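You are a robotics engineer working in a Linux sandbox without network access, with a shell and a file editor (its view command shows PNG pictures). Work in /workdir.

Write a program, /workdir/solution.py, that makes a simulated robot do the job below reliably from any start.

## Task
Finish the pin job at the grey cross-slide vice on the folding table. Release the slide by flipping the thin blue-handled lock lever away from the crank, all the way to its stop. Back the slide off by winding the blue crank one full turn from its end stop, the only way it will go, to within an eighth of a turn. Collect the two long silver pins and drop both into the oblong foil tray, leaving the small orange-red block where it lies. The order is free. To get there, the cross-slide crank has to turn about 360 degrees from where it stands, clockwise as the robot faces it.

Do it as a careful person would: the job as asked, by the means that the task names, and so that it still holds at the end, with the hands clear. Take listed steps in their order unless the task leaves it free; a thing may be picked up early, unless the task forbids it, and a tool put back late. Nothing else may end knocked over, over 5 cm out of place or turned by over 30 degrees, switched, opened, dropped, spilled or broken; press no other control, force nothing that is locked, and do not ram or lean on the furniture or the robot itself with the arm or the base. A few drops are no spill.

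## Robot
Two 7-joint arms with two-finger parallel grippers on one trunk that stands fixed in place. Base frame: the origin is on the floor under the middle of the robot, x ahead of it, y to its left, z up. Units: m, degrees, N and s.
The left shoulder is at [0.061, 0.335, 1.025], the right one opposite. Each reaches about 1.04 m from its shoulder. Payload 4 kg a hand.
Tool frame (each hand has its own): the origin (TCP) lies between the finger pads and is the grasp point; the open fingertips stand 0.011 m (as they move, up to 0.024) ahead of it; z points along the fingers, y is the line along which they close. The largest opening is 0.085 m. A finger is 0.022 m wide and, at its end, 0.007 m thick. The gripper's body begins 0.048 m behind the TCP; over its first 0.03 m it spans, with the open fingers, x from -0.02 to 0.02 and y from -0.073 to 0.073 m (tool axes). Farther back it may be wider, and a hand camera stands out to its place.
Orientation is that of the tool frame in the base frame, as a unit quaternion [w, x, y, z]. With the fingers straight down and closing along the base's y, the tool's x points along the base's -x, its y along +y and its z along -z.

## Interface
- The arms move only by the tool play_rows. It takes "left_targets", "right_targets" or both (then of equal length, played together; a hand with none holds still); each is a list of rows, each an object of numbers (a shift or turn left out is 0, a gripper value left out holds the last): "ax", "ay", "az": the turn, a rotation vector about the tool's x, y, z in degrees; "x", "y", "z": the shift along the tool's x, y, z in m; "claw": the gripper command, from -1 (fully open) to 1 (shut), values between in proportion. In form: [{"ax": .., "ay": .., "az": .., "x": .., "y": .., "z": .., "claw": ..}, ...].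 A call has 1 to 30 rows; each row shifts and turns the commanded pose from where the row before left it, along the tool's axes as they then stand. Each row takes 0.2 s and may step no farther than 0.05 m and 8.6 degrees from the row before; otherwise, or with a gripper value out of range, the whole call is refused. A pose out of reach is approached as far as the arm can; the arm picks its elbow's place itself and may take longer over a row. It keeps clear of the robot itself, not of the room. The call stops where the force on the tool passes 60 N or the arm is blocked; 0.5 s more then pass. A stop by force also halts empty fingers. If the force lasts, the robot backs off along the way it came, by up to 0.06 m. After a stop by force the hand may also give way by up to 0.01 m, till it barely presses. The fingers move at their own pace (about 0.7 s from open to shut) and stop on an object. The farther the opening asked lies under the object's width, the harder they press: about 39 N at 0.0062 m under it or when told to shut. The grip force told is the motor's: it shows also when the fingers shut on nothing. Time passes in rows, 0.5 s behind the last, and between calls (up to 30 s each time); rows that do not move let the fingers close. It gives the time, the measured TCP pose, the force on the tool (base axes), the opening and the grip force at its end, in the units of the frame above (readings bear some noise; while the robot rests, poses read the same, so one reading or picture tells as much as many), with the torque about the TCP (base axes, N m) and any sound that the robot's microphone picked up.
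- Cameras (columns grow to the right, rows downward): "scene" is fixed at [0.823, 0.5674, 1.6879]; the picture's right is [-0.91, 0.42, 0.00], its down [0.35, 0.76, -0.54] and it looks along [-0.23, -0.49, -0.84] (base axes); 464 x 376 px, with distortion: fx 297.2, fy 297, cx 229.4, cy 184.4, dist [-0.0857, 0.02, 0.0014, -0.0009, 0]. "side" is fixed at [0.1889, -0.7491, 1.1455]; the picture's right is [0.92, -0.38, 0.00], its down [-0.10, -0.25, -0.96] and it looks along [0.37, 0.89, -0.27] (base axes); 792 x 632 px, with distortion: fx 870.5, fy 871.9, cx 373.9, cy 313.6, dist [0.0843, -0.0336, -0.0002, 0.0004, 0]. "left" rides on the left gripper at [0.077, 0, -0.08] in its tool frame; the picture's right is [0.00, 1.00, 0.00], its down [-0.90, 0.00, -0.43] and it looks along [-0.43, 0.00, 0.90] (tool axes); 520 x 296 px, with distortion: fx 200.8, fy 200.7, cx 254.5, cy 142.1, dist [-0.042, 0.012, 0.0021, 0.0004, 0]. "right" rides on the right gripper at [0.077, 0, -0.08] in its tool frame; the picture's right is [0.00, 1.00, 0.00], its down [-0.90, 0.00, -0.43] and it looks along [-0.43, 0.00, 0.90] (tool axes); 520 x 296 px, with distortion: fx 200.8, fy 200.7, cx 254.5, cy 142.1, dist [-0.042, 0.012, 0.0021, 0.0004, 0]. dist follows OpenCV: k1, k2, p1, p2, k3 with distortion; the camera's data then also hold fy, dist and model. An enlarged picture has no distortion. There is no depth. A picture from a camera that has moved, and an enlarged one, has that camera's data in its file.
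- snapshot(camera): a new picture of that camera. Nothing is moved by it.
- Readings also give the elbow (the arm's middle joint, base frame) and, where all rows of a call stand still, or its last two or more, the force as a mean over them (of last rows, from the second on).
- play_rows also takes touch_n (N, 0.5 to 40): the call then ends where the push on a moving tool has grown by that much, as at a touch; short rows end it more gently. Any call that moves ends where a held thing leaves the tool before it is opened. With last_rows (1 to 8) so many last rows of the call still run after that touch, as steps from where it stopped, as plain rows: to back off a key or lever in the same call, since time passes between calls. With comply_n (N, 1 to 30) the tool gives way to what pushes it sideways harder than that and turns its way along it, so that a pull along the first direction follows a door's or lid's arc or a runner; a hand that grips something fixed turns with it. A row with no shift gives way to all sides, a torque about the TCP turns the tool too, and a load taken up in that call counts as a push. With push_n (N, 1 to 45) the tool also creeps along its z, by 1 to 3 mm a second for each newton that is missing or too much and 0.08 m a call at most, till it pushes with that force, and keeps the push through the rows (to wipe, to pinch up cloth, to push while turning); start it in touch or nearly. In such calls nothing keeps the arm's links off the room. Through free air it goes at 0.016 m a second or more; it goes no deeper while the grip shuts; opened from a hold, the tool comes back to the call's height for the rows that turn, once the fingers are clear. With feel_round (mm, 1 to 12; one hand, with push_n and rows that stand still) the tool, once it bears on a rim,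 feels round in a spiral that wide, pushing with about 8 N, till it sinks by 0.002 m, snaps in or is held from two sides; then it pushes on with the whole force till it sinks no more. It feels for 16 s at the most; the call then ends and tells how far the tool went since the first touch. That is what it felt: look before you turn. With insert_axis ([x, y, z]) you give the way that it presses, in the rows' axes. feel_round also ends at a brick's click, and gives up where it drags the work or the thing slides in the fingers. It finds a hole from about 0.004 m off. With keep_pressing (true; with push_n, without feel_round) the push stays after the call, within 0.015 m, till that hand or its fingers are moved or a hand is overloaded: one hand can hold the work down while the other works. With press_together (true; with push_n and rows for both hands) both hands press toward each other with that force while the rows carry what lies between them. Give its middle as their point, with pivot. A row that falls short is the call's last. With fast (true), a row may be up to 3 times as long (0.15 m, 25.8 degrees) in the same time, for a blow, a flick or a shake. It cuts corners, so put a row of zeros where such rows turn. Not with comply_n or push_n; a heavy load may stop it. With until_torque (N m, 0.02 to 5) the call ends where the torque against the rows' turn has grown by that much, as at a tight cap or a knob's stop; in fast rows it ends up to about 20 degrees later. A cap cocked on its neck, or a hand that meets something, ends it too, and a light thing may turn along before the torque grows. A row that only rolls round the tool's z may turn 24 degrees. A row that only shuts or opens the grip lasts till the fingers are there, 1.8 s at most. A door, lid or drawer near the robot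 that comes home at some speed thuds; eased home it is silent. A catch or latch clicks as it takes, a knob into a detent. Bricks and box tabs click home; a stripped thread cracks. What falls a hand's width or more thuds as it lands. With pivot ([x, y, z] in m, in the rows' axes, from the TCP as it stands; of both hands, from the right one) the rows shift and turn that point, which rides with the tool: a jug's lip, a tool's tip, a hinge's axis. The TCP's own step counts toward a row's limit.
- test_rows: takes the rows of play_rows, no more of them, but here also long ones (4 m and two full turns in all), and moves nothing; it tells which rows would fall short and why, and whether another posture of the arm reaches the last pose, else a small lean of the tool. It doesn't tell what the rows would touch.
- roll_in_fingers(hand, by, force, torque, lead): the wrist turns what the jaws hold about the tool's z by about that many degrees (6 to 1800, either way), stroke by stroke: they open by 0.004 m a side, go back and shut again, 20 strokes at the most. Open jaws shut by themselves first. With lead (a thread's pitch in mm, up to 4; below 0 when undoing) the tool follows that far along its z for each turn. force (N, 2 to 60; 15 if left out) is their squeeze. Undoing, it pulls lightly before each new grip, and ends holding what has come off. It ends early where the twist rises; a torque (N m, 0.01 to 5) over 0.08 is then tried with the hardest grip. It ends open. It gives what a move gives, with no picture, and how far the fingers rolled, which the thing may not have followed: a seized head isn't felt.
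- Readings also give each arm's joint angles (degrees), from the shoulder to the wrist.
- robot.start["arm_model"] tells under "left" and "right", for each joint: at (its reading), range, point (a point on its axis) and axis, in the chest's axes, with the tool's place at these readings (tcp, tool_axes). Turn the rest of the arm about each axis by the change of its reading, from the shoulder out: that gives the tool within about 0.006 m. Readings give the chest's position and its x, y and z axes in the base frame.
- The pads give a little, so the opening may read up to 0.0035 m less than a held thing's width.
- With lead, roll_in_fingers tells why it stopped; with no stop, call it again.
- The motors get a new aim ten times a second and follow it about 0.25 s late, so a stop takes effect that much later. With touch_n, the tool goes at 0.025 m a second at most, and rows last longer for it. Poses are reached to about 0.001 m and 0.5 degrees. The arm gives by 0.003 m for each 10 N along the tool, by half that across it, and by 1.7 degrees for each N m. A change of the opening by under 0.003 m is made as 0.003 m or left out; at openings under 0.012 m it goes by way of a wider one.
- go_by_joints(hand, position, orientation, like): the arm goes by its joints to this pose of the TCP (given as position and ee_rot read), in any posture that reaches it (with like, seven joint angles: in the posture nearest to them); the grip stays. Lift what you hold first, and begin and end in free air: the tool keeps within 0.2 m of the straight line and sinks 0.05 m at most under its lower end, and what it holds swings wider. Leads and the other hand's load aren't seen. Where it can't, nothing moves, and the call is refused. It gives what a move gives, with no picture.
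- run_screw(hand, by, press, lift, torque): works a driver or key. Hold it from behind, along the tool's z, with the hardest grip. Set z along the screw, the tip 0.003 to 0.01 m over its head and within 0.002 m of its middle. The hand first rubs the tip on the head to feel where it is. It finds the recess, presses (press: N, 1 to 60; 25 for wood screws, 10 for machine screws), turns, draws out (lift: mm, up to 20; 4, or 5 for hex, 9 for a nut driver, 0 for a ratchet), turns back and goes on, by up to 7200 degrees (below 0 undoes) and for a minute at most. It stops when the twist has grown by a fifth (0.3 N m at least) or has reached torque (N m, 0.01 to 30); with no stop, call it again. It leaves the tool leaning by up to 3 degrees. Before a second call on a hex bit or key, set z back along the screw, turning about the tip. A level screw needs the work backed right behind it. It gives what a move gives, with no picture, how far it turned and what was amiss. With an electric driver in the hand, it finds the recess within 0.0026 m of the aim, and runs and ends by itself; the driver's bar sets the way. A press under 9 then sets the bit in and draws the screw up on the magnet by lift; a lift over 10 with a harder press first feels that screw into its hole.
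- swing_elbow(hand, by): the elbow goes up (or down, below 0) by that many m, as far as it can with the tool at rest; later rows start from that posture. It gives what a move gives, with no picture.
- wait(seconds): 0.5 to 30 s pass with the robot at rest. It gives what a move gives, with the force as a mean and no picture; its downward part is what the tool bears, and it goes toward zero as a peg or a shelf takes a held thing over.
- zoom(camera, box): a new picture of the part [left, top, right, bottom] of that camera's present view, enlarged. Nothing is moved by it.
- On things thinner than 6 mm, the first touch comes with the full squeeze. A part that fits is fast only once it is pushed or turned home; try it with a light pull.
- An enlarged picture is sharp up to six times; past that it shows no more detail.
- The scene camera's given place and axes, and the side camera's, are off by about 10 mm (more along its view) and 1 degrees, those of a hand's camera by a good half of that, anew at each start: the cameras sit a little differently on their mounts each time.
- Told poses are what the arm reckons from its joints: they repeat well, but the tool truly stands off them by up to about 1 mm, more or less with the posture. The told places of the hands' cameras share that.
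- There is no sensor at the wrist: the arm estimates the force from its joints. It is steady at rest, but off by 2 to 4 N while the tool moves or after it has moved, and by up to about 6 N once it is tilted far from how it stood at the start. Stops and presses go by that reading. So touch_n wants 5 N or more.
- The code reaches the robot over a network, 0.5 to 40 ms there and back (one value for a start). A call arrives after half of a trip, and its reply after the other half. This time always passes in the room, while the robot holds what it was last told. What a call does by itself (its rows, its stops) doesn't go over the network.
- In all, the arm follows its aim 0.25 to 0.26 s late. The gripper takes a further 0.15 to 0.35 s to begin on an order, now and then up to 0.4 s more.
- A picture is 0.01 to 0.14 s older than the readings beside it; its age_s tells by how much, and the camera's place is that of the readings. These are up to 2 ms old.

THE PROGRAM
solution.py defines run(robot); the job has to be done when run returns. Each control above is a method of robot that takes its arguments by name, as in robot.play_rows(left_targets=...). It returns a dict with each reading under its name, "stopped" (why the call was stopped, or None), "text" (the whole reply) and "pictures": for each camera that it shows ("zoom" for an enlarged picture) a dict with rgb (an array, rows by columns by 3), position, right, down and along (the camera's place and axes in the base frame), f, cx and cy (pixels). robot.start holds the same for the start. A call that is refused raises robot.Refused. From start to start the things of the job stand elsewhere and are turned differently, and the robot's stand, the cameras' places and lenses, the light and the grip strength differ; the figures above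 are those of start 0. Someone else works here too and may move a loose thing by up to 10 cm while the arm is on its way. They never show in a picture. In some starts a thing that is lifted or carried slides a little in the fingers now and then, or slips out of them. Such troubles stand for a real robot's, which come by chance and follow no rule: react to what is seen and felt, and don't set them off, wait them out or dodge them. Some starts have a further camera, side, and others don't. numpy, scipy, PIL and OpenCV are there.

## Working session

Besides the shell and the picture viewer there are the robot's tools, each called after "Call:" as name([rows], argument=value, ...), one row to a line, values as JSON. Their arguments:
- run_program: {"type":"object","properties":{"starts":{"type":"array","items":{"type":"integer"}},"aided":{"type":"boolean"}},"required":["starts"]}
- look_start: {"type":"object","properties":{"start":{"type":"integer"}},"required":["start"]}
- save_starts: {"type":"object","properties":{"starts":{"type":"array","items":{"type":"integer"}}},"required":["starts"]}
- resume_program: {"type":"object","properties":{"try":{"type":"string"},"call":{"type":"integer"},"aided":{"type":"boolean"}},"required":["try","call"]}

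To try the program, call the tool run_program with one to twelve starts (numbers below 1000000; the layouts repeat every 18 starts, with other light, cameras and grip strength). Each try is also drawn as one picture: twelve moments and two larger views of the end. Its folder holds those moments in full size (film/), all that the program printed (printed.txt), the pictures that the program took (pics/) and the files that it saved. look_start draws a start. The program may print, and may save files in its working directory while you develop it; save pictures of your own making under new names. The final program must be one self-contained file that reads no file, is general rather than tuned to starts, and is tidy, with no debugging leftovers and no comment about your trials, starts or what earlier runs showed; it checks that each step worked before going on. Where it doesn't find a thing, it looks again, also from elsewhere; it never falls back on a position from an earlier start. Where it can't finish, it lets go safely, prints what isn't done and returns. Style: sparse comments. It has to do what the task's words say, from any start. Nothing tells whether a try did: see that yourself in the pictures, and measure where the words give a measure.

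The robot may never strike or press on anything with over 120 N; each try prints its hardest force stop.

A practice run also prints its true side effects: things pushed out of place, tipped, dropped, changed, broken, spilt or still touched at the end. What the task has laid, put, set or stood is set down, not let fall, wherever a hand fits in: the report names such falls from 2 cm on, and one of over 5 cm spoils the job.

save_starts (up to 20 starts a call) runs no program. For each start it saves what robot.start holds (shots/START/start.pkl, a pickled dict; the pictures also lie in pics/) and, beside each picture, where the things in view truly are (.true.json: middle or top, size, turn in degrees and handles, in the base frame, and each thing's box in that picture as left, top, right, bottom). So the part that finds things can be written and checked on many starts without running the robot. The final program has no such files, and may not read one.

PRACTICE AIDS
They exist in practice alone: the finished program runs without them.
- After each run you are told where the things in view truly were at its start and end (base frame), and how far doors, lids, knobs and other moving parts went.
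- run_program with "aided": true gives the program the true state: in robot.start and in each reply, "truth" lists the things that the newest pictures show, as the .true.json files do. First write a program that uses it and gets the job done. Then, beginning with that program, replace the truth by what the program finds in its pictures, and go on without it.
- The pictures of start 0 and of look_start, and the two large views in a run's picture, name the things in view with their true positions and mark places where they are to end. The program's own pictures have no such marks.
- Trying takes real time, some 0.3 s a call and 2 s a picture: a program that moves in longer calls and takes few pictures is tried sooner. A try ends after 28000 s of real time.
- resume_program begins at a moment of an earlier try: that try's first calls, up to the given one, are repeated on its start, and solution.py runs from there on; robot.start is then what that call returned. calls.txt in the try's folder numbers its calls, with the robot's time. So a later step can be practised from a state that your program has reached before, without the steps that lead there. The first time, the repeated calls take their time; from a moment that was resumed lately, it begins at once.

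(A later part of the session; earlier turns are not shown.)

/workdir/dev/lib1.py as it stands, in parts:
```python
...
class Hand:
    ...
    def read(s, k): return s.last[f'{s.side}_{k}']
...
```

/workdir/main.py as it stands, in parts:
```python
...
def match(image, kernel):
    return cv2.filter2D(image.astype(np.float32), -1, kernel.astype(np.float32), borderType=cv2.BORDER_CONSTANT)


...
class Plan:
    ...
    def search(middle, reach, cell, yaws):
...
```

View /workdir/m1.png

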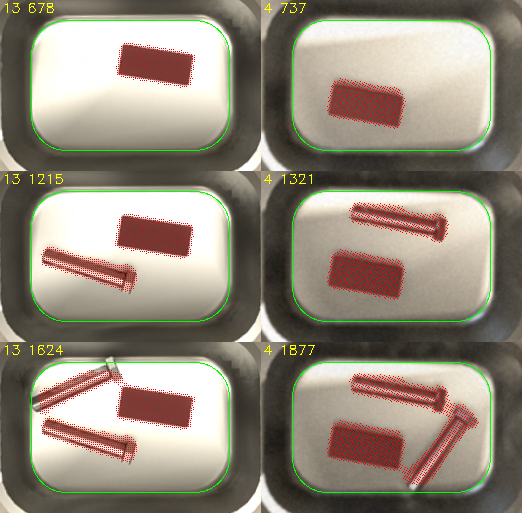

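Call:
run_program(starts=[18,19,20,21,23,24,25,26])

```text
start 18: the program ran to its end; ended at 173 s after 112 calls; force stops 0; side effects: none; picture: runs/008_start18/film.png
truly, at the start (base frame, m): cross-slide lock lever middle [0.602, -0.149, 0.8], turned to 50.0 degrees (shut 0.0, open 50.0); cross-slide crank middle [0.53, -0.263, 0.82], turned to 0.0 degrees (shut 0.0, open 2160.0); pedal pivot pin middle [0.64, 0.099, 0.755], turned 180.0 degrees; foil pan middle [0.777, 0.286, 0.77], turned 163.0 degrees; pedal pivot pin middle [0.8, 0.096, 0.755], turned 180.0 degrees
truly, at the end (base frame, m): cross-slide lock lever middle [0.598, -0.065, 0.8], turned to -0.0 degrees (shut 0.0, open 50.0); cross-slide crank middle [0.53, -0.263, 0.82], turned to 360.8 degrees (shut 0.0, open 2160.0); pedal pivot pin middle [0.728, 0.305, 0.759], turned -175.0 degrees; foil pan middle [0.777, 0.286, 0.77], turned 163.0 degrees; pedal pivot pin middle [0.796, 0.304, 0.759], turned -117.0 degrees
truly, parts that move: cross-slide lock lever turns from 0 (shut) to 50 (open) degrees: 50 at the start, -0 to 50 on the way, -0 at the end; cross-slide crank turns from 0 (shut) to 2160 (open) degrees: 0 at the start, 0 to 360.8 on the way, 360.8 at the end; vice slide slides from 0 (shut) to 30 (open) mm: 0 at the start, 0 to 5 on the way, 5 at the end
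Done: lever at its stop, crank turned by 360 degrees, both pins in the tray.

start 19: the program ran to its end; ended at 215 s after 146 calls; force stops 0; side effects: none; picture: runs/008_start19/film.png
truly, at the start (base frame, m): cross-slide lock lever middle [0.602, -0.099, 0.8], turned to 50.0 degrees (shut 0.0, open 50.0); cross-slide crank middle [0.53, -0.213, 0.82], turned to 0.0 degrees (shut 0.0, open 2160.0); pedal pivot pin middle [0.64, 0.149, 0.755], turned 180.0 degrees; foil pan middle [0.709, 0.307, 0.77], turned -6.0 degrees; pedal pivot pin middle [0.8, 0.146, 0.755], turned 180.0 degrees; vice slide middle [0.791, -0.183, 0.827], slid to 0.0 (shut 0.0, open 0.03)
truly, at the end (base frame, m): cross-slide lock lever middle [0.598, -0.015, 0.8], turned to -0.0 degrees (shut 0.0, open 50.0); cross-slide crank middle [0.53, -0.213, 0.82], turned to 360.5 degrees (shut 0.0, open 2160.0); pedal pivot pin middle [0.679, 0.278, 0.759], turned -89.0 degrees; foil pan middle [0.709, 0.307, 0.77], turned -6.0 degrees; pedal pivot pin middle [0.757, 0.304, 0.759], turned 14.0 degrees; steel offcut middle [0.686, 0.329, 0.756], turned 4.0 degrees
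truly, parts that move: cross-slide lock lever turns from 0 (shut) to 50 (open) degrees: 50 at the start, -0 to 50 on the way, -0 at the end; cross-slide crank turns from 0 (shut) to 2160 (open) degrees: 0 at the start, 0 to 360.5 on the way, 360.5 at the end; vice slide slides from 0 (shut) to 30 (open) mm: 0 at the start, 0 to 5 on the way, 5 at the end
Done: lever at its stop, crank turned by 361 degrees, both pins in the tray.

start 20: the program ran to its end; ended at 173 s after 112 calls; force stops 0; side effects: none; picture: runs/008_start20/film.png
truly, at the start (base frame, m): cross-slide lock lever middle [0.552, -0.149, 0.8], turned to 50.0 degrees (shut 0.0, open 50.0); cross-slide crank middle [0.48, -0.263, 0.82], turned to 0.0 degrees (shut 0.0, open 2160.0); pedal pivot pin middle [0.59, 0.099, 0.755], turned 180.0 degrees; foil pan middle [0.652, 0.301, 0.77], turned 20.0 degrees; pedal pivot pin middle [0.75, 0.096, 0.755], turned 180.0 degrees; vice slide middle [0.741, -0.233, 0.827], slid to 0.0 (shut 0.0, open 0.03)
truly, at the end (base frame, m): cross-slide lock lever middle [0.548, -0.065, 0.8], turned to -0.0 degrees (shut 0.0, open 50.0); cross-slide crank middle [0.48, -0.263, 0.82], turned to 359.6 degrees (shut 0.0, open 2160.0); pedal pivot pin middle [0.706, 0.326, 0.759], turned -155.0 degrees; foil pan middle [0.652, 0.301, 0.77], turned 20.0 degrees; pedal pivot pin middle [0.653, 0.269, 0.759], turned -75.0 degrees; steel offcut middle [0.622, 0.311, 0.756], turned 30.0 degrees
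truly, parts that move: cross-slide lock lever turns from 0 (shut) to 50 (open) degrees: 50 at the start, -0 to 50 on the way, -0 at the end; cross-slide crank turns from 0 (shut) to 2160 (open) degrees: 0 at the start, 0 to 359.6 on the way, 359.6 at the end; vice slide slides from 0 (shut) to 30 (open) mm: 0 at the start, 0 to 5 on the way, 5 at the end
Done: lever at its stop, crank turned by 361 degrees, both pins in the tray.

start 21: the program ran to its end; ended at 171 s after 112 calls; force stops 0; side effects: none; picture: runs/008_start21/film.png
truly, at the start (base frame, m): cross-slide lock lever middle [0.602, -0.199, 0.8], turned to 50.0 degrees (shut 0.0, open 50.0); cross-slide crank middle [0.53, -0.313, 0.82], turned to 0.0 degrees (shut 0.0, open 2160.0); pedal pivot pin middle [0.64, 0.049, 0.755], turned 180.0 degrees; foil pan middle [0.865, 0.215, 0.77], turned -1.0 degrees; pedal pivot pin middle [0.8, 0.046, 0.755], turned 180.0 degrees; vice slide middle [0.791, -0.283, 0.827], slid to 0.0 (shut 0.0, open 0.03)
truly, at the end (base frame, m): cross-slide lock lever middle [0.598, -0.115, 0.8], turned to -0.0 degrees (shut 0.0, open 50.0); cross-slide crank middle [0.53, -0.313, 0.821], turned to 357.9 degrees (shut 0.0, open 2160.0); pedal pivot pin middle [0.933, 0.215, 0.759], turned 170.0 degrees; foil pan middle [0.866, 0.215, 0.77], turned -1.0 degrees; pedal pivot pin middle [0.843, 0.177, 0.759], turned -86.0 degrees
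truly, parts that move: cross-slide lock lever turns from 0 (shut) to 50 (open) degrees: 50 at the start, -0 to 50 on the way, -0 at the end; cross-slide crank turns from 0 (shut) to 2160 (open) degrees: 0 at the start, 0 to 357.9 on the way, 357.9 at the end; vice slide slides from 0 (shut) to 30 (open) mm: 0 at the start, 0 to 5 on the way, 5 at the end
Done: lever at its stop, crank turned by 357 degrees, both pins in the tray.

start 23: the program ran to its end; ended at 201 s after 129 calls; force stops 0; side effects: none; picture: runs/008_start23/film.png
truly, at the start (base frame, m): cross-slide lock lever middle [0.552, -0.149, 0.8], turned to 50.0 degrees (shut 0.0, open 50.0); cross-slide crank middle [0.48, -0.263, 0.82], turned to 0.0 degrees (shut 0.0, open 2160.0); pedal pivot pin middle [0.59, 0.099, 0.755], turned 180.0 degrees; foil pan middle [0.692, 0.293, 0.77], turned -21.0 degrees; pedal pivot pin middle [0.75, 0.096, 0.755], turned 180.0 degrees; steel offcut middle [0.676, 0.32, 0.756], turned -11.0 degrees
truly, at the end (base frame, m): cross-slide lock lever middle [0.548, -0.065, 0.8], turned to -0.0 degrees (shut 0.0, open 50.0); cross-slide crank middle [0.48, -0.263, 0.821], turned to 358.4 degrees (shut 0.0, open 2160.0); pedal pivot pin middle [0.74, 0.28, 0.759], turned 174.0 degrees; foil pan middle [0.692, 0.293, 0.77], turned -21.0 degrees; pedal pivot pin middle [0.664, 0.27, 0.759], turned 75.0 degrees; steel offcut middle [0.676, 0.32, 0.756], turned -11.0 degrees
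truly, parts that move: cross-slide lock lever turns from 0 (shut) to 50 (open) degrees: 50 at the start, -0 to 50 on the way, -0 at the end; cross-slide crank turns from 0 (shut) to 2160 (open) degrees: 0 at the start, 0 to 358.4 on the way, 358.4 at the end; vice slide slides from 0 (shut) to 30 (open) mm: 0 at the start, 0 to 5 on the way, 5 at the end
Done: lever at its stop, crank turned by 361 degrees, both pins in the tray.

start 24: the program ran to its end; ended at 170 s after 112 calls; force stops 0; side effects: none; picture: runs/008_start24/film.png
truly, at the start (base frame, m): cross-slide lock lever middle [0.552, -0.099, 0.8], turned to 50.0 degrees (shut 0.0, open 50.0); cross-slide crank middle [0.48, -0.213, 0.82], turned to 0.0 degrees (shut 0.0, open 2160.0); pedal pivot pin middle [0.59, 0.149, 0.755], turned 180.0 degrees; foil pan middle [0.697, 0.343, 0.77], turned -95.0 degrees; pedal pivot pin middle [0.75, 0.146, 0.755], turned 180.0 degrees; vice slide middle [0.741, -0.183, 0.827], slid to 0.0 (shut 0.0, open 0.03)
truly, at the end (base frame, m): cross-slide lock lever middle [0.548, -0.015, 0.8], turned to -0.0 degrees (shut 0.0, open 50.0); cross-slide crank middle [0.48, -0.213, 0.822], turned to 355.5 degrees (shut 0.0, open 2160.0); pedal pivot pin middle [0.688, 0.29, 0.759], turned -75.0 degrees; foil pan middle [0.697, 0.343, 0.77], turned -95.0 degrees; pedal pivot pin middle [0.668, 0.375, 0.759], turned -174.0 degrees
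truly, parts that move: cross-slide lock lever turns from 0 (shut) to 50 (open) degrees: 50 at the start, -0 to 50 on the way, -0 at the end; cross-slide crank turns from 0 (shut) to 2160 (open) degrees: 0 at the start, 0 to 355.5 on the way, 355.5 at the end; vice slide slides from 0 (shut) to 30 (open) mm: 0 at the start, 0 to 4.9 on the way, 4.9 at the end
Done: lever at its stop, crank turned by 355 degrees, both pins in the tray.

start 25: the program ran to its end; ended at 193 s after 129 calls; force stops 0; side effects: none; picture: runs/008_start25/film.png
truly, at the start (base frame, m): cross-slide lock lever middle [0.552, -0.099, 0.8], turned to 50.0 degrees (shut 0.0, open 50.0); cross-slide crank middle [0.48, -0.213, 0.82], turned to 0.0 degrees (shut 0.0, open 2160.0); pedal pivot pin middle [0.59, 0.149, 0.755], turned 180.0 degrees; foil pan middle [0.815, 0.358, 0.77], turned -5.0 degrees; pedal pivot pin middle [0.75, 0.146, 0.755], turned 180.0 degrees; vice slide middle [0.741, -0.183, 0.827], slid to 0.0 (shut 0.0, open 0.03)
truly, at the end (base frame, m): cross-slide lock lever middle [0.548, -0.015, 0.8], turned to -0.0 degrees (shut 0.0, open 50.0); cross-slide crank middle [0.48, -0.213, 0.821], turned to 357.1 degrees (shut 0.0, open 2160.0); pedal pivot pin middle [0.775, 0.328, 0.759], turned -83.0 degrees; foil pan middle [0.815, 0.358, 0.77], turned -5.0 degrees; pedal pivot pin middle [0.857, 0.358, 0.759], turned -178.0 degrees
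truly, parts that move: cross-slide lock lever turns from 0 (shut) to 50 (open) degrees: 50 at the start, -0 to 50 on the way, -0 at the end; cross-slide crank turns from 0 (shut) to 2160 (open) degrees: 0 at the start, 0 to 357.1 on the way, 357.1 at the end; vice slide slides from 0 (shut) to 30 (open) mm: 0 at the start, 0 to 5 on the way, 5 at the end
Done: lever at its stop, crank turned by 355 degrees, both pins in the tray.

start 26: the program ran to its end; ended at 194 s after 129 calls; force stops 0; side effects: none; picture: runs/008_start26/film.png
truly, at the start (base frame, m): cross-slide lock lever middle [0.552, -0.099, 0.8], turned to 50.0 degrees (shut 0.0, open 50.0); cross-slide crank middle [0.48, -0.213, 0.82], turned to 0.0 degrees (shut 0.0, open 2160.0); pedal pivot pin middle [0.59, 0.149, 0.755], turned 180.0 degrees; foil pan middle [0.794, 0.342, 0.77], turned -22.0 degrees; pedal pivot pin middle [0.75, 0.146, 0.755], turned 180.0 degrees
truly, at the end (base frame, m): cross-slide lock lever middle [0.548, -0.015, 0.8], turned to -0.0 degrees (shut 0.0, open 50.0); cross-slide crank middle [0.48, -0.213, 0.82], turned to 360.1 degrees (shut 0.0, open 2160.0); pedal pivot pin middle [0.758, 0.323, 0.759], turned 89.0 degrees; foil pan middle [0.794, 0.342, 0.77], turned -22.0 degrees; pedal pivot pin middle [0.843, 0.332, 0.759], turned 173.0 degrees
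truly, parts that move: cross-slide lock lever turns from 0 (shut) to 50 (open) degrees: 50 at the start, -0 to 50 on the way, -0 at the end; cross-slide crank turns from 0 (shut) to 2160 (open) degrees: 0 at the start, 0 to 360.1 on the way, 360.1 at the end; vice slide slides from 0 (shut) to 30 (open) mm: 0 at the start, 0 to 5 on the way, 5 at the end
Done: lever at its stop, crank turned by 361 degrees, both pins in the tray.
```

```bash
cd /workdir && cat > dev/brief.sh <<'E'
#!/bin/bash
# compact view of the pin phase
for d in "$@"; do echo "== $d"; python - "$d" <<'P'
import sys,re
L=open(sys.argv[1]+'/log.txt').read().split('\n'); out=[]; pic=0
for l in L:
    m=re.match(r'   pic (\d+)',l)
    if m: pic=m[1]
    if l.startswith('   t'):
        m=re.search(r'\] (\S.*)$',l.split(' J')[1])
        if m and 'TOUCH' not in m[1]: out.append('{'+m[1].strip()[:120]+'}')
        elif m and m[1].split('TOUCH')[1].strip(): out.append('{'+m[1].split('TOUCH')[1].strip()[:80]+'}')
        continue
    l=re.sub(r' \[[\d.]+s\]','',l); l=re.sub(r'P\(([-\d.]+),([-\d.]+),[\d.]+\|',lambda m:'(%d,%d|'%(float(m[1])*1000,float(m[2])*1000),l)
    if l.startswith('measure'): out.append(l.replace('measure -> ','m'))
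    elif l.startswith('survey'): out.append('\n S'+l.split(' ',4)[4].replace('delivered ','d').replace('load ','L'))
    elif l.startswith('find_pins'): out.append('#%s'%pic+l[13:])
    elif l.startswith('lower'): out.append('low%.0f'%(1000*float(l.split()[2]))+l.split()[3])
    elif l.startswith('pick ->'): out.append('pick '+l.split()[-1])
    elif l.startswith('tray_stayed -> False'): out.append('TRAYMOVED#%s'%pic)
    elif 'RAISED' in l or l.startswith('put_back') or 'straddle -> False' in l: out.append(l)
print(' '.join(out))
P
done
E
chmod +x dev/brief.sh; dev/brief.sh runs/008_start{19,23,25,26,21}
```

```text
== runs/008_start19
m-22.5 m182 m361 
 S(709,307|-5|0.70) L507 d0 #14((798,147|92|0.82) (642,153|89|0.74)) #16((643,144|96|0.76) (798,136|91|0.73)) low6w=0.0453 {stopped in row 4 (left hand): the held thing left the tool; the commanded pose is now the measured one} pick w=0.0 
 S(709,307|-5|0.70) L504 d0 #20((818,130|127|0.99) (643,150|90|0.72)) #22((818,129|126|0.99)) low8w=0.0449 pick w=0.0161 low11w=0.0156 
 S(709,307|-5|0.69) L1294 d1 #27((642,150|88|0.68)) #29((641,141|93|0.77)) low1w=0.0453 {stopped in row 4 (left hand): the held thing left the tool; the commanded pose is now the measured one} pick w=0.0 
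 S(709,307|-5|0.69) L1298 d1 #33((679,154|129|0.89)) #35((680,149|132|0.91)) low0w=0.0453 pick w=0.0156 low7w=0.0156 
 S(709,307|-5|0.68) L1829 d2 #40()
== runs/008_start23
m-22.5 m183 m361 
 S(693,294|-20|0.71) L722 d0 #14((749,95|90|0.94) (596,97|90|0.87)) #16((595,95|93|0.96) (750,87|91|0.91)) low1w=0.0451 {stopped in row 4 (left hand): the held thing left the tool; the commanded pose is now the measured one} pick w=0.0 
 S(691,294|-21|0.71) L726 d0 #20((596,95|90|0.86) (731,86|56|0.86)) #22((728,90|56|0.97) (592,96|93|0.96)) low-2w=0.0451 pick w=0.0161 low1w=0.0156 
 S(693,294|-21|0.70) L1248 d1 #27((730,88|55|0.85)) #29((732,89|56|0.85)) low-0w=0.0451 pick w=0.0156 low2w=0.0156 
 S(693,294|-21|0.69) L1797 d2 #34()
== runs/008_start25
m-22.5 m184 m355 
 S(813,357|-5|0.70) L546 d0 #14((591,146|90|0.93) (749,143|93|0.92)) #16((746,144|88|0.95) (589,145|90|0.92)) low-1w=0.0451 pick w=0.0157 low3w=0.0157 
 S(813,357|-5|0.69) L1093 d1 #21((747,143|91|0.98)) #23((748,142|88|0.92)) low1w=0.0451 {stopped in row 4 (left hand): the held thing left the tool; the commanded pose is now the measured one} pick w=0.0 
 S(813,357|-5|0.70) L1087 d1 #27((758,143|95|0.90)) #29((760,143|94|0.92)) low1w=0.0451 pick w=0.0157 low9w=0.0157 
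 S(813,357|-5|0.69) L1725 d2 #34()
== runs/008_start26
m-22 m181 m361 
 S(795,342|-22|0.69) L727 d0 #14((749,142|90|0.90) (595,145|90|0.76)) #16((595,145|91|0.96) (750,137|89|0.95)) low2w=0.0451 pick w=0.0161 low6w=0.0157 
 S(795,342|-22|0.69) L1295 d1 #21((592,146|87|0.94)) #23((591,139|91|0.94)) low0w=0.0451 {stopped in row 4 (left hand): the held thing left the tool; the commanded pose is now the measured one} pick w=0.0 
 S(795,340|-22|0.69) L1311 d1 #27((549,157|81|0.77)) #29((544,149|76|0.92)) low0w=0.0448 pick w=0.0157 low7w=0.0157 
 S(795,342|-23|0.69) L1842 d2 #34()
== runs/008_start21
m-22 m182 m357 
 S(863,214|-1|0.68) L572 d0 #14((641,48|88|0.93) (797,44|93|0.77)) #16((639,46|91|0.95) (794,43|90|0.85)) low0w=0.0453 pick w=0.0161 low10w=0.0156 
 S(863,214|-1|0.69) L1195 d1 #21((797,44|92|0.88)) #23((797,42|90|0.86)) low8w=0.0453 pick w=0.0156 low14w=0.0156 
 S(863,214|-1|0.68) L1730 d2 #28()
```

Call:
run_program(starts=[27,28,29,30,32,33,34,35,37,46])

```text
start 27: the program ran to its end; ended at 17 s after 10 calls; force stops 0; side effects: none; picture: runs/009_start27/film.png
truly, at the start (base frame, m): cross-slide lock lever middle [0.552, -0.149, 0.8], turned to 50.0 degrees (shut 0.0, open 50.0); cross-slide crank middle [0.48, -0.263, 0.82], turned to 0.0 degrees (shut 0.0, open 2160.0); pedal pivot pin middle [0.59, 0.099, 0.755], turned 180.0 degrees; foil pan middle [0.847, 0.286, 0.77], turned -17.0 degrees; pedal pivot pin middle [0.75, 0.096, 0.755], turned 180.0 degrees
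truly, at the end (base frame, m): cross-slide lock lever middle [0.552, -0.149, 0.8], turned to 50.0 degrees (shut 0.0, open 50.0); cross-slide crank middle [0.48, -0.263, 0.82], turned to 0.0 degrees (shut 0.0, open 2160.0); pedal pivot pin middle [0.59, 0.099, 0.755], turned 180.0 degrees; foil pan middle [0.847, 0.286, 0.77], turned -17.0 degrees; pedal pivot pin middle [0.75, 0.096, 0.755], turned 180.0 degrees
truly, parts that move: cross-slide lock lever turns from 0 (shut) to 50 (open) degrees: 50 at the start, 50 to 50 on the way, 50 at the end; cross-slide crank turns from 0 (shut) to 2160 (open) degrees: 0 at the start, 0 to 0 on the way, 0 at the end; vice slide slides from 0 (shut) to 30 (open) mm: 0 at the start, 0 to 0 on the way, 0 at the end
Not done: lever, crank and pins (the right hand didn't get where it was sent).

start 28: the program ran to its end; ended at 174 s after 112 calls; force stops 0; side effects: none; picture: runs/009_start28/film.png
truly, at the start (base frame, m): cross-slide lock lever middle [0.552, -0.149, 0.8], turned to 50.0 degrees (shut 0.0, open 50.0); cross-slide crank middle [0.48, -0.263, 0.82], turned to 0.0 degrees (shut 0.0, open 2160.0); pedal pivot pin middle [0.59, 0.099, 0.755], turned 180.0 degrees; foil pan middle [0.639, 0.256, 0.77], turned -179.0 degrees; pedal pivot pin middle [0.75, 0.096, 0.755], turned 180.0 degrees; vice slide middle [0.741, -0.233, 0.827], slid to 0.0 (shut 0.0, open 0.03)
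truly, at the end (base frame, m): cross-slide lock lever middle [0.548, -0.065, 0.8], turned to -0.0 degrees (shut 0.0, open 50.0); cross-slide crank middle [0.48, -0.263, 0.821], turned to 358.1 degrees (shut 0.0, open 2160.0); pedal pivot pin middle [0.646, 0.286, 0.759], turned -95.0 degrees; foil pan middle [0.639, 0.256, 0.77], turned -179.0 degrees; pedal pivot pin middle [0.584, 0.26, 0.759], turned -156.0 degrees
truly, parts that move: cross-slide lock lever turns from 0 (shut) to 50 (open) degrees: 50 at the start, -0 to 50 on the way, -0 at the end; cross-slide crank turns from 0 (shut) to 2160 (open) degrees: 0 at the start, 0 to 358.1 on the way, 358.1 at the end; vice slide slides from 0 (shut) to 30 (open) mm: 0 at the start, 0 to 5 on the way, 5 at the end
Done: lever at its stop, crank turned by 354 degrees, both pins in the tray.

start 29: the program ran to its end; ended at 175 s after 112 calls; force stops 0; side effects: none; picture: runs/009_start29/film.png
truly, at the start (base frame, m): cross-slide lock lever middle [0.552, -0.149, 0.8], turned to 50.0 degrees (shut 0.0, open 50.0); cross-slide crank middle [0.48, -0.263, 0.82], turned to 0.0 degrees (shut 0.0, open 2160.0); pedal pivot pin middle [0.59, 0.099, 0.755], turned 180.0 degrees; foil pan middle [0.821, 0.274, 0.77], turned -6.0 degrees; pedal pivot pin middle [0.75, 0.096, 0.755], turned 180.0 degrees
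truly, at the end (base frame, m): cross-slide lock lever middle [0.548, -0.065, 0.8], turned to -0.0 degrees (shut 0.0, open 50.0); cross-slide crank middle [0.48, -0.262, 0.822], turned to 356.8 degrees (shut 0.0, open 2160.0); pedal pivot pin middle [0.78, 0.247, 0.759], turned -85.0 degrees; foil pan middle [0.821, 0.274, 0.77], turned -6.0 degrees; pedal pivot pin middle [0.866, 0.277, 0.759], turned -179.0 degrees
truly, parts that move: cross-slide lock lever turns from 0 (shut) to 50 (open) degrees: 50 at the start, -0 to 50 on the way, -0 at the end; cross-slide crank turns from 0 (shut) to 2160 (open) degrees: 0 at the start, 0 to 356.8 on the way, 356.8 at the end; vice slide slides from 0 (shut) to 30 (open) mm: 0 at the start, 0 to 5 on the way, 5 at the end
Done: lever at its stop, crank turned by 356 degrees, both pins in the tray.

start 30: the program ran to its end; ended at 179 s after 112 calls; force stops 0; side effects: none; picture: runs/009_start30/film.png
truly, at the start (base frame, m): cross-slide lock lever middle [0.552, -0.149, 0.8], turned to 50.0 degrees (shut 0.0, open 50.0); cross-slide crank middle [0.48, -0.263, 0.82], turned to 0.0 degrees (shut 0.0, open 2160.0); pedal pivot pin middle [0.59, 0.099, 0.755], turned 180.0 degrees; foil pan middle [0.698, 0.272, 0.77], turned -174.0 degrees; pedal pivot pin middle [0.75, 0.096, 0.755], turned 180.0 degrees
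truly, at the end (base frame, m): cross-slide lock lever middle [0.548, -0.065, 0.8], turned to -0.0 degrees (shut 0.0, open 50.0); cross-slide crank middle [0.48, -0.263, 0.821], turned to 357.9 degrees (shut 0.0, open 2160.0); pedal pivot pin middle [0.645, 0.268, 0.759], turned -155.0 degrees; foil pan middle [0.698, 0.272, 0.77], turned -174.0 degrees; pedal pivot pin middle [0.715, 0.302, 0.759], turned -75.0 degrees
truly, parts that move: cross-slide lock lever turns from 0 (shut) to 50 (open) degrees: 50 at the start, -0 to 50 on the way, -0 at the end; cross-slide crank turns from 0 (shut) to 2160 (open) degrees: 0 at the start, 0 to 357.9 on the way, 357.9 at the end; vice slide slides from 0 (shut) to 30 (open) mm: 0 at the start, 0 to 5 on the way, 5 at the end
Done: lever at its stop, crank turned by 357 degrees, both pins in the tray.

start 32: the program ran to its end; ended at 172 s after 112 calls; force stops 0; side effects: none; picture: runs/009_start32/film.png
truly, at the start (base frame, m): cross-slide lock lever middle [0.552, -0.099, 0.8], turned to 50.0 degrees (shut 0.0, open 50.0); cross-slide crank middle [0.48, -0.213, 0.82], turned to 0.0 degrees (shut 0.0, open 2160.0); pedal pivot pin middle [0.59, 0.149, 0.755], turned 180.0 degrees; foil pan middle [0.76, 0.34, 0.77], turned 92.0 degrees; pedal pivot pin middle [0.75, 0.146, 0.755], turned 180.0 degrees; vice slide middle [0.741, -0.183, 0.827], slid to 0.0 (shut 0.0, open 0.03)
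truly, at the end (base frame, m): cross-slide lock lever middle [0.548, -0.015, 0.8], turned to -0.0 degrees (shut 0.0, open 50.0); cross-slide crank middle [0.48, -0.213, 0.82], turned to 359.2 degrees (shut 0.0, open 2160.0); pedal pivot pin middle [0.754, 0.39, 0.759], turned -65.0 degrees; foil pan middle [0.76, 0.34, 0.77], turned 92.0 degrees; pedal pivot pin middle [0.789, 0.33, 0.759], turned -175.0 degrees
truly, parts that move: cross-slide lock lever turns from 0 (shut) to 50 (open) degrees: 50 at the start, -0 to 50 on the way, -0 at the end; cross-slide crank turns from 0 (shut) to 2160 (open) degrees: 0 at the start, 0 to 359.2 on the way, 359.2 at the end; vice slide slides from 0 (shut) to 30 (open) mm: 0 at the start, 0 to 5 on the way, 5 at the end
Done: lever at its stop, crank turned by 357 degrees, both pins in the tray.

start 33: the program ran to its end; ended at 176 s after 112 calls; force stops 0; side effects: none; picture: runs/009_start33/film.png
truly, at the start (base frame, m): cross-slide lock lever middle [0.552, -0.149, 0.8], turned to 50.0 degrees (shut 0.0, open 50.0); cross-slide crank middle [0.48, -0.263, 0.82], turned to 0.0 degrees (shut 0.0, open 2160.0); pedal pivot pin middle [0.59, 0.099, 0.755], turned 180.0 degrees; foil pan middle [0.77, 0.28, 0.77], turned 21.0 degrees; pedal pivot pin middle [0.75, 0.096, 0.755], turned 180.0 degrees
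truly, at the end (base frame, m): cross-slide lock lever middle [0.548, -0.065, 0.8], turned to -0.0 degrees (shut 0.0, open 50.0); cross-slide crank middle [0.48, -0.263, 0.822], turned to 355.5 degrees (shut 0.0, open 2160.0); pedal pivot pin middle [0.811, 0.298, 0.759], turned -175.0 degrees; foil pan middle [0.77, 0.28, 0.77], turned 21.0 degrees; pedal pivot pin middle [0.75, 0.236, 0.759], turned -65.0 degrees
truly, parts that move: cross-slide lock lever turns from 0 (shut) to 50 (open) degrees: 50 at the start, -0 to 50 on the way, -0 at the end; cross-slide crank turns from 0 (shut) to 2160 (open) degrees: 0 at the start, 0 to 355.5 on the way, 355.5 at the end; vice slide slides from 0 (shut) to 30 (open) mm: 0 at the start, 0 to 4.9 on the way, 4.9 at the end
Done: lever at its stop, crank turned by 358 degrees, both pins in the tray.

start 34: the program ran to its end; ended at 177 s after 112 calls; force stops 0; side effects: none; picture: runs/009_start34/film.png
truly, at the start (base frame, m): cross-slide lock lever middle [0.552, -0.149, 0.8], turned to 50.0 degrees (shut 0.0, open 50.0); cross-slide crank middle [0.48, -0.263, 0.82], turned to 0.0 degrees (shut 0.0, open 2160.0); pedal pivot pin middle [0.59, 0.099, 0.755], turned 180.0 degrees; foil pan middle [0.788, 0.301, 0.77], turned 10.0 degrees; pedal pivot pin middle [0.75, 0.096, 0.755], turned 180.0 degrees; vice slide middle [0.741, -0.233, 0.827], slid to 0.0 (shut 0.0, open 0.03)
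truly, at the end (base frame, m): cross-slide lock lever middle [0.548, -0.065, 0.8], turned to -0.0 degrees (shut 0.0, open 50.0); cross-slide crank middle [0.48, -0.263, 0.82], turned to 360.8 degrees (shut 0.0, open 2160.0); pedal pivot pin middle [0.833, 0.317, 0.759], turned 175.0 degrees; foil pan middle [0.788, 0.301, 0.77], turned 10.0 degrees; pedal pivot pin middle [0.758, 0.262, 0.759], turned -75.0 degrees
truly, parts that move: cross-slide lock lever turns from 0 (shut) to 50 (open) degrees: 50 at the start, -0 to 50 on the way, -0 at the end; cross-slide crank turns from 0 (shut) to 2160 (open) degrees: 0 at the start, 0 to 360.8 on the way, 360.8 at the end; vice slide slides from 0 (shut) to 30 (open) mm: 0 at the start, 0 to 5 on the way, 5 at the end
Done: lever at its stop, crank turned by 360 degrees, both pins in the tray.

start 35: the program ran to its end; ended at 176 s after 112 calls; force stops 0; side effects: none; picture: runs/009_start35/film.png
truly, at the start (base frame, m): cross-slide lock lever middle [0.552, -0.149, 0.8], turned to 50.0 degrees (shut 0.0, open 50.0); cross-slide crank middle [0.48, -0.263, 0.82], turned to 0.0 degrees (shut 0.0, open 2160.0); pedal pivot pin middle [0.59, 0.099, 0.755], turned 180.0 degrees; foil pan middle [0.657, 0.286, 0.77], turned -3.0 degrees; pedal pivot pin middle [0.75, 0.096, 0.755], turned 180.0 degrees; steel offcut middle [0.634, 0.307, 0.756], turned 6.0 degrees
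truly, at the end (base frame, m): cross-slide lock lever middle [0.548, -0.065, 0.8], turned to -0.0 degrees (shut 0.0, open 50.0); cross-slide crank middle [0.48, -0.263, 0.822], turned to 355.7 degrees (shut 0.0, open 2160.0); pedal pivot pin middle [0.63, 0.258, 0.759], turned -85.0 degrees; foil pan middle [0.657, 0.286, 0.77], turned -3.0 degrees; pedal pivot pin middle [0.706, 0.288, 0.759], turned -165.0 degrees; steel offcut middle [0.634, 0.307, 0.756], turned 6.0 degrees
truly, parts that move: cross-slide lock lever turns from 0 (shut) to 50 (open) degrees: 50 at the start, -0 to 50 on the way, -0 at the end; cross-slide crank turns from 0 (shut) to 2160 (open) degrees: 0 at the start, 0 to 355.7 on the way, 355.7 at the end; vice slide slides from 0 (shut) to 30 (open) mm: 0 at the start, 0 to 4.9 on the way, 4.9 at the end
Done: lever at its stop, crank turned by 354 degrees, both pins in the tray.

start 37: the program ran to its end; ended at 176 s after 115 calls; force stops 0; side effects: none; picture: runs/009_start37/film.png
truly, at the start (base frame, m): cross-slide lock lever middle [0.602, -0.099, 0.8], turned to 50.0 degrees (shut 0.0, open 50.0); cross-slide crank middle [0.53, -0.213, 0.82], turned to 0.0 degrees (shut 0.0, open 2160.0); pedal pivot pin middle [0.64, 0.149, 0.755], turned 180.0 degrees; foil pan middle [0.709, 0.307, 0.77], turned -6.0 degrees; pedal pivot pin middle [0.8, 0.146, 0.755], turned 180.0 degrees; vice slide middle [0.791, -0.183, 0.827], slid to 0.0 (shut 0.0, open 0.03)
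truly, at the end (base frame, m): cross-slide lock lever middle [0.598, -0.015, 0.8], turned to -0.0 degrees (shut 0.0, open 50.0); cross-slide crank middle [0.53, -0.213, 0.822], turned to 356.6 degrees (shut 0.0, open 2160.0); pedal pivot pin middle [0.763, 0.304, 0.759], turned -165.0 degrees; foil pan middle [0.709, 0.307, 0.77], turned -6.0 degrees; pedal pivot pin middle [0.686, 0.274, 0.759], turned -86.0 degrees; steel offcut middle [0.686, 0.329, 0.756], turned 4.0 degrees
truly, parts that move: cross-slide lock lever turns from 0 (shut) to 50 (open) degrees: 50 at the start, -0 to 50 on the way, -0 at the end; cross-slide crank turns from 0 (shut) to 2160 (open) degrees: 0 at the start, 0 to 356.6 on the way, 356.6 at the end; vice slide slides from 0 (shut) to 30 (open) mm: 0 at the start, 0 to 5 on the way, 5 at the end
Done: lever at its stop, crank turned by 354 degrees, both pins in the tray.

start 46: the program ran to its end; ended at 170 s after 112 calls; force stops 0; side effects: none; picture: runs/009_start46/film.png
truly, at the start (base frame, m): cross-slide lock lever middle [0.552, -0.149, 0.8], turned to 50.0 degrees (shut 0.0, open 50.0); cross-slide crank middle [0.48, -0.263, 0.82], turned to 0.0 degrees (shut 0.0, open 2160.0); pedal pivot pin middle [0.59, 0.099, 0.755], turned 180.0 degrees; foil pan middle [0.639, 0.256, 0.77], turned -179.0 degrees; pedal pivot pin middle [0.75, 0.096, 0.755], turned 180.0 degrees; steel offcut middle [0.664, 0.236, 0.756], turned -170.0 degrees
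truly, at the end (base frame, m): cross-slide lock lever middle [0.548, -0.065, 0.8], turned to -0.0 degrees (shut 0.0, open 50.0); cross-slide crank middle [0.48, -0.263, 0.823], turned to 353.5 degrees (shut 0.0, open 2160.0); pedal pivot pin middle [0.585, 0.26, 0.759], turned -155.0 degrees; foil pan middle [0.639, 0.256, 0.77], turned -179.0 degrees; pedal pivot pin middle [0.666, 0.284, 0.759], turned -85.0 degrees
truly, parts that move: cross-slide lock lever turns from 0 (shut) to 50 (open) degrees: 50 at the start, -0 to 50 on the way, -0 at the end; cross-slide crank turns from 0 (shut) to 2160 (open) degrees: 0 at the start, 0 to 353.5 on the way, 353.5 at the end; vice slide slides from 0 (shut) to 30 (open) mm: 0 at the start, 0 to 4.9 on the way, 4.9 at the end
Done: lever at its stop, crank turned by 354 degrees, both pins in the tray.
```

```bash
cd /workdir && cut -c1-330 runs/009_start27/log.txt; cat runs/009_start27/calls.txt | cut -c1-400 | head -14; dev/brief.sh runs/009_start{37,28,46,35,30}; grep -c TRAYMOVED <(dev/brief.sh runs/009_start*)
```

```text
   t1 l n1 [0.4223, 0.1817, 1.0757] F[0, 0, 0] w0.0853 J[-11, 16, -44, 87, 11, 81, 147]  
   t5 l n15 [0.4198, 0.4006, 1.0996] F[2, -1, 1] w0.0853 J[-26, 8, -17, 88, 2, 84, 69]  
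spot_vice -> P(0.549,-0.239,0.798|-0|-0.27) [0.0s]
   t8 r n12 [0.4966, -0.3075, 0.9358] F[0, 0, 1] w0.0853 J[126, -43, 111, 100, 23, 61, 72]  
   pic 0 mount [0, 0, 0, 0, 0, 0]
   t11 r n12 [0.5244, -0.2256, 0.9533] F[0, -1, 0] w0.0853 J[150, -50, 100, 90, 49, 82, 127]  
   pic 1 mount [0, 0, 0, 0, 0, 0]
   t13 r n4 [0.5237, -0.1626, 0.9391] F[-2, 0, 0] w0.0853 J[175, -68, 88, 78, 75, 117, 115]  
   t14 r n1 [0.5237, -0.1627, 0.9392] F[-2, 0, 0] w0.0853 J[175, -68, 88, 78, 75, 117, 115]  
locate RAISED Trouble("the right hand didn't get where it was sent")
   t15 r n2 [0.5228, -0.1651, 0.9801] F[0, 0, -1] w0.0853 J[175, -63, 90, 75, 71, 118, 118]  
   t17 r n8 [0.4206, -0.3975, 1.1017] F[0, 0, 0] w0.0853 J[114, -43, 71, 89, 42, 104, 123]  
1 1.2 s play_rows
2 4.8 s play_rows
3 7.8 s play_rows
4 7.8 s snapshot
5 10.9 s play_rows
6 10.9 s snapshot
7 12.8 s play_rows
8 13.5 s play_rows
9 14.6 s play_rows
10 16.9 s play_rows
== runs/009_start37
m-22 m181 m354 
 S(713,306|-6|0.69) L727 d0 #14((647,159|94|0.64)) #16((798,140|86|0.82) (643,138|93|0.79)) #18((796,140|87|0.80) (641,145|92|0.78)) low-0w=0.0451 pick w=0.0155 low3w=0.0155 
 S(713,306|-6|0.68) L1173 d1 #23((798,144|88|0.48)) #25((801,138|89|0.78)) low6w=0.0451 pick w=0.0155 low8w=0.0155 
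 S(713,306|-6|0.68) L1516 d2 #30()
== runs/009_start28
m-22.5 m184 m354 
 S(641,255|0|0.70) L677 d0 #14((754,92|91|0.80) (595,99|84|0.69)) #16((748,91|89|0.84) (591,92|91|0.69)) low2w=0.0453 pick w=0.0155 low5w=0.0155 
 S(641,255|0|0.68) L1186 d1 #21((594,95|86|0.57)) #23((590,91|93|0.72)) low-0w=0.0453 pick w=0.0161 low3w=0.0155 
 S(641,255|0|0.66) L1799 d2 #28()
== runs/009_start46
m-22 m184 m354 
 S(639,255|1|0.70) L675 d0 #14((749,92|92|0.86) (593,95|90|0.75)) #16((748,94|90|0.86) (593,91|92|0.72)) low0w=0.0452 pick w=0.0156 low3w=0.0156 
 S(639,255|1|0.69) L1306 d1 #21((593,95|88|0.82)) #23((590,93|93|0.73)) low-1w=0.0452 pick w=0.016 low1w=0.0156 
 S(639,255|1|0.69) L1839 d2 #28()
== runs/009_start35
m-22 m183 m354 
 S(657,287|-3|0.72) L555 d0 #14((749,96|90|0.98) (592,99|89|0.97)) #16((594,98|92|0.97) (750,92|92|0.89)) low2w=0.0452 pick w=0.0155 low4w=0.0155 
 S(657,287|-3|0.71) L1311 d1 #21((592,99|89|0.98)) #23((590,98|91|0.95)) low-1w=0.0447 pick w=0.0155 low2w=0.0155 
 S(657,287|-3|0.70) L1853 d2 #28()
== runs/009_start30
m-22.5 m181 m357 
 S(699,271|6|0.67) L680 d0 #14((593,98|87|0.75) (755,94|89|0.58)) #16((589,95|92|0.93) (747,93|91|0.91)) low-1w=0.0453 pick w=0.0159 low2w=0.0156 
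 S(699,271|6|0.67) L1186 d1 #21((754,92|89|0.63)) #23((749,93|88|0.93)) low2w=0.0453 pick w=0.0156 low3w=0.0156 
 S(699,271|6|0.65) L1692 d2 #28()
0
```

```bash
cd /workdir && python - <<'E'
import pickle,numpy as np
for s in range(18):
    st=pickle.load(open(f'shots/{s}/start.pkl','rb'))
    print(s,np.round(st['left_joint angles']).astype(int),np.round(st['right_joint angles']).astype(int),np.round(st['left_position'],2),np.round(st['right_position'],2),st['left_ee_rot'],st['right_ee_rot'])
E
for d in runs/00[789]*; do echo $d $(sed -n '1p;4p' $d/log.txt | grep -o 'J\[.*\]'); done | tr -d ',' | cut -c10-
```

```text
0 [  7  15 -24  78   6  89 150] [-49  23 -92  86  24  95 138] [0.43 0.16 1.12] [ 0.39 -0.25  1.13] [0.0, 0.001, 1.0, 0.0] [0.001, 0.001, 1.0, 0.0]
1 [ -2  14 -31  85   7  83 150] [-30  19 -68  86  18  86 142] [0.42 0.18 1.09] [ 0.41 -0.2   1.1 ] [0.001, -0.002, 1.0, 0.0] [0.001, 0.001, 1.0, 0.0]
2 [  8  23 -33  81  12  80 139] [-41  24 -86  84  24  94 137] [0.45 0.1  1.05] [ 0.4  -0.23  1.13] [0.0, 0.0, 1.0, 0.0] [0.001, 0.001, 1.0, 0.0]
3 [ 27   7 -10  78   1  95 144] [-38  19 -78  77  18  99 143] [0.36 0.12 1.16] [ 0.4  -0.23  1.17] [0.0, 0.0, 1.0, 0.0] [0.001, 0.001, 1.0, 0.001]
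4 [-10  15 -42  85  10  84 148] [-24  18 -60  88  16  83 143] [0.42 0.18 1.09] [ 0.42 -0.19  1.08] [0.0, 0.002, 1.0, 0.002] [0.001, 0.001, 1.0, 0.002]
5 [ 13  20 -25  70   8  92 144] [-36  40 -88  82  40  95 132] [0.45 0.11 1.13] [ 0.48 -0.26  1.07] [0.002, 0.001, 1.0, 0.0] [0.0, -0.001, 1.0, 0.0]
6 [  3  14 -28  78   6  89 150] [-21  18 -58  88  15  82 143] [0.43 0.17 1.12] [ 0.42 -0.19  1.07] [0.0, 0.001, 1.0, 0.0] [0.0, 0.0, 1.0, 0.0]
7 [-16  15 -51  73  12  97 147] [  2  17 -33  80   9  86 146] [0.42 0.19 1.16] [ 0.43 -0.15  1.1 ] [0.001, 0.001, 1.0, 0.0] [0.0, 0.001, 1.0, 0.0]
8 [ -1  16 -35  72   9  95 148] [ -5  12 -34  76   7  94 153] [0.43 0.16 1.15] [ 0.42 -0.19  1.15] [0.0, 0.0, 1.0, -0.001] [0.002, -0.003, 1.0, -0.001]
9 [ 19  20 -18  67   6  94 144] [-19  13 -50  76  10  96 151] [0.45 0.1  1.13] [ 0.41 -0.21  1.16] [0.0, 0.001, 1.0, 0.001] [0.0, 0.001, 1.0, 0.0]
10 [  1  21 -40  80  14  83 140] [-26  18 -63  85  16  87 143] [0.44 0.13 1.07] [ 0.41 -0.2   1.1 ] [0.0, 0.0, 1.0, 0.0] [0.0, 0.0, 1.0, 0.0]
11 [  7  20 -32  73  10  90 142] [-31  19 -69  86  18  88 142] [0.44 0.12 1.11] [ 0.41 -0.21  1.1 ] [0.0, 0.0, 1.0, 0.0] [0.0, 0.0, 1.0, 0.0]
12 [ 31   6  -3  77   0  98 146] [-42  21 -83  84  21  93 140] [0.35 0.13 1.17] [ 0.4  -0.23  1.13] [0.0, 0.001, 1.0, 0.0] [0.002, 0.001, 1.0, 0.001]
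13 [ 29   8  -8  76   1  96 143] [-47  22 -87  87  21  92 140] [0.36 0.11 1.16] [ 0.39 -0.24  1.12] [-0.001, 0.002, 1.0, 0.001] [0.001, 0.001, 1.0, 0.001]
14 [ -3  12 -30  82   6  87 152] [-37  22 -81  83  22  93 138] [0.42 0.19 1.11] [ 0.41 -0.22  1.12] [0.001, 0.001, 1.0, 0.0] [0.0, 0.0, 1.0, 0.0]
15 [ 26   5  -8  80   1  95 146] [-25  13 -57  75  11  97 151] [0.35 0.14 1.16] [ 0.41 -0.22  1.17] [0.001, 0.0, 1.0, 0.0] [0.001, 0.0, 1.0, 0.002]
16 [ 33   6  -2  80   0  94 145] [-31  21 -70  90  19  84 140] [0.36 0.12 1.15] [ 0.41 -0.2   1.08] [0.0, -0.001, 1.0, 0.0] [-0.002, 0.001, 1.0, 0.001]
17 [  2  16 -32  74   8  92 148] [-42  27 -74  86  26  86 149] [0.43 0.16 1.14] [ 0.46 -0.29  1.08] [0.001, -0.001, 1.0, -0.001] [0.0, 0.001, 1.0, 0.0]
start13 J[29 8 -8 76 1 96 143] J[-44 34 -53 97 8 60 84]
start4 J[-10 15 -42 85 10 84 148] J[-31 36 -35 86 0 64 91]
start18 J[7 18 -31 72 9 92 144] J[-27 32 -30 87 -5 64 93]
start19 J[3 19 -36 80 11 84 142] J[-20 31 -26 89 -8 62 92]
start20 J[36 10 -2 78 0 92 142] J[-23 26 -18 98 -14 62 104]
start21 J[33 8 -4 74 0 97 143] J[-43 40 -48 84 9 68 89]
start23 J[9 20 -28 79 9 84 143] J[-38 31 -42 99 0 58 92]
start24 J[12 4 -22 80 2 96 146] J[-33 30 -42 99 -1 57 85]
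start25 J[-10 14 -40 87 9 83 150] J[-14 25 -13 100 -17 58 101]
start26 J[28 7 -8 79 1 94 144] J[10 24 19 101 -31 62 113]
start27 J[-11 16 -44 87 11 81 147] J[126 -43 111 100 23 61 72]
start28 J[1 17 -34 73 9 93 146] J[-43 35 -53 95 8 61 82]
start29 J[26 5 -8 79 1 96 146] J[-35 30 -35 98 -4 59 96]
start30 J[37 10 -1 78 0 92 142] J[-3 24 11 99 -27 64 117]
start32 J[22 1 -8 82 0 98 150] J[-18 25 -20 98 -13 59 97]
start33 J[16 7 -22 80 3 93 142] J[-4 23 10 98 -26 66 115]
start34 J[-10 22 -53 83 18 84 138] J[-46 36 -56 96 11 61 81]
start35 J[-2 13 -31 87 7 82 151] J[-38 29 -41 98 -2 60 91]
start37 J[-34 26 -84 83 26 93 133] J[-24 34 -33 88 -3 62 86]
start46 J[16 21 -23 73 8 88 142] J[-35 29 -36 99 -4 58 95]
```

```bash
cd /workdir && cat > dev/margins.py <<'E'
import sys,re,numpy as np,json
lo=np.array([-175,-126,-175,2,-175,-117,-175]); hi=np.array([175,126,175,145,175,117,175])
for d in sys.argv[1:]:
    J={'l':[],'r':[]}
    for l in open(d+'/log.txt'):
        m=re.match(r'   t\d+ (.) n.*J(\[.*?\])',l)
        if m: J[m[1]].append(json.loads(m[2]))
    s=d.split('start')[1].ljust(5)
    for k in 'rl':
        a=np.array(J[k])[2 if k=='l' else 0:]
        if len(a): s+=' %s %s end %s'%(k,' '.join('%3d'%x for x in np.minimum(a-lo,hi-a).min(0)),' '.join(map(str,a[-1])))
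    print(s)
E
python dev/margins.py runs/00[789]*
```

```text
13    r 111  46  91  31 116  14  17 end -64 21 -76 87 21 88 149 l 122  55 162  19 164  24 103 end -12 7 -1 88 0 84 72
4     r 111  47  97  36 122  13  13 end -64 18 -70 88 17 86 153 l 141  52 146  25 147  33 104 end -30 9 -22 88 3 84 68
18    r 111  46  96  36 123  14  14 end -64 20 -74 87 19 87 151 l 136  53 154  15 153  28  99 end -23 8 -14 89 2 84 70
19    r 117  50 101  21 127   7  14 end -58 14 -60 87 13 85 158 l 144  52 153  15 156  22 103 end -20 8 -10 88 1 84 70
20    r 110  46  94  32 123  21  14 end -65 21 -76 87 20 88 149 l 118  56 157  25 161  33 104 end -12 7 -1 88 0 84 71
21    r 109  44  93  42 113  15  10 end -66 24 -82 87 24 89 145 l 118  52 157  28 164  32  94 end -11 8 0 88 0 85 71
23    r 111  48  96  31 121  17  14 end -63 19 -71 87 18 87 152 l 133  54 148  20 151  29  75 end -25 8 -16 88 2 84 69
24    r 118  52  99  29 124  11  17 end -57 14 -58 87 12 85 158 l 128  54 161  22 162  30  90 end -11 7 0 89 0 84 72
25    r 118  52 101  29 129  16  17 end -54 14 -56 87 12 85 158 l 131  54 161  18 160  27  93 end -17 8 -7 88 1 84 70
26    r 118  52 101  29 130  18   5 end -56 14 -58 87 12 85 159 l 130  54 154  15 156  22  82 end -15 8 -4 88 1 84 70
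27    r   0  58  64  45 100  -1  48 end 114 -43 71 89 42 104 123
28    r 110  46  90  31 117  13  18 end -65 22 -78 87 22 88 148 l 137  54 147  25 149  33 108 end -32 8 -24 88 3 84 67
29    r 111  47  94  31 123  17  15 end -64 20 -74 87 19 87 150 l 123  53 156  25 159  29  94 end -14 7 -3 89 0 84 71
30    r 111  48  96  31 125  23   3 end -63 19 -71 87 18 87 152 l 117  56 157  27 167  33 103 end -9 7 3 88 -1 84 72
32    r 118  52 101  30 129  15  16 end -56 14 -57 88 12 85 159 l 128  55 162  17 163  23  94 end -13 7 -2 89 0 84 71
33    r 110  47  94  31 123  22   4 end -65 20 -75 87 20 87 150 l 131  53 148  21 151  27  98 end -34 9 -27 88 4 84 67
34    r 109  44  87  31 115  13  19 end -66 25 -83 87 25 90 144 l 120  50 119  17 133  24  89 end -55 14 -56 87 11 85 59
35    r 112  48  96  31 121  17  14 end -63 19 -71 87 18 87 152 l 136  54 145  20 149  29 107 end -30 8 -22 88 3 84 68
37    r 116  49 101  17 126   5  16 end -59 15 -63 87 14 86 156 l 121  50 122  13 133  20 106 end -54 13 -53 87 10 85 60
46    r 110  47  94  31 123  18  15 end -65 21 -76 87 20 88 149 l 131  52 153  18 156  29 106 end -26 8 -17 89 2 84 69
```

```bash
cd /workdir && python - <<'E'
import re,json,numpy as np
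for d in ('008_start19','009_start37','009_start30','008_start21','009_start34'):
    print(d)
    for i,l in enumerate(open(f'runs/{d}/log.txt')):
        m=re.match(r'   t\d+ (.) n.*J(\[.*?\])',l)
        if m and i>1:
            j=np.array(json.loads(m[2]))
            if abs(j[5])>103 or abs(j[6])>160 or j[3]<18: print('  ',i,l.split(' F')[0].strip(),j)
E
```

```text
008_start19
   21 t34 r n6 [0.5847, 0.0027, 0.9571] [ 35  64 -27  23  39 110 138]
   46 t79 r n7 [0.5061, -0.2281, 0.8141] [-53  76 -73 102  34  45 161]
   120 t143 l n5 [0.7624, 0.303, 0.9009] [  0  68 -15  17  14  95  71]
009_start37
   21 t34 r n6 [0.5896, 0.0039, 0.9578] [ 35  66 -30  19  43 112 138]
   96 t122 l n5 [0.7644, 0.3002, 0.8993] [ -2  71 -40  15  38  97  67]
   107 t132 l n4 [0.7649, 0.299, 0.8906] [ -2  71 -37  16  35  96  67]
   109 t133 l n1 [0.7649, 0.2991, 0.8901] [ -2  71 -37  16  35  96  67]
009_start30
   5 t11 r n12 [0.515, -0.2256, 0.9632] [ 10  26  -4  89   2  65 166]
   10 t14 r n4 [0.5155, -0.1658, 0.875] [ 10  35 -15  93  10  54 172]
   11 t16 r n1 [0.5156, -0.1661, 0.875] [ 10  35 -15  93  10  54 172]
   12 t19 r n4 [0.5158, -0.1664, 0.8053] [  6  43 -23  96  22  46 162]
   19 t33 r n5 [0.5346, -0.1589, 0.959] [-16  34 -38  88   1  58 163]
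008_start21
   45 t72 r n30 [0.505, -0.3201, 0.8361] [-63  80 -81  96  38  61 163]
   46 t74 r n7 [0.5044, -0.3265, 0.8137] [-63  82 -80  96  40  60 165]
   47 t74 r n1 [0.5053, -0.3222, 0.8189] [-63  82 -80  96  39  60 164]
009_start34
   21 t34 r n5 [0.5355, -0.0463, 0.9575] [ 21  56 -53  53  51 104 120]
```

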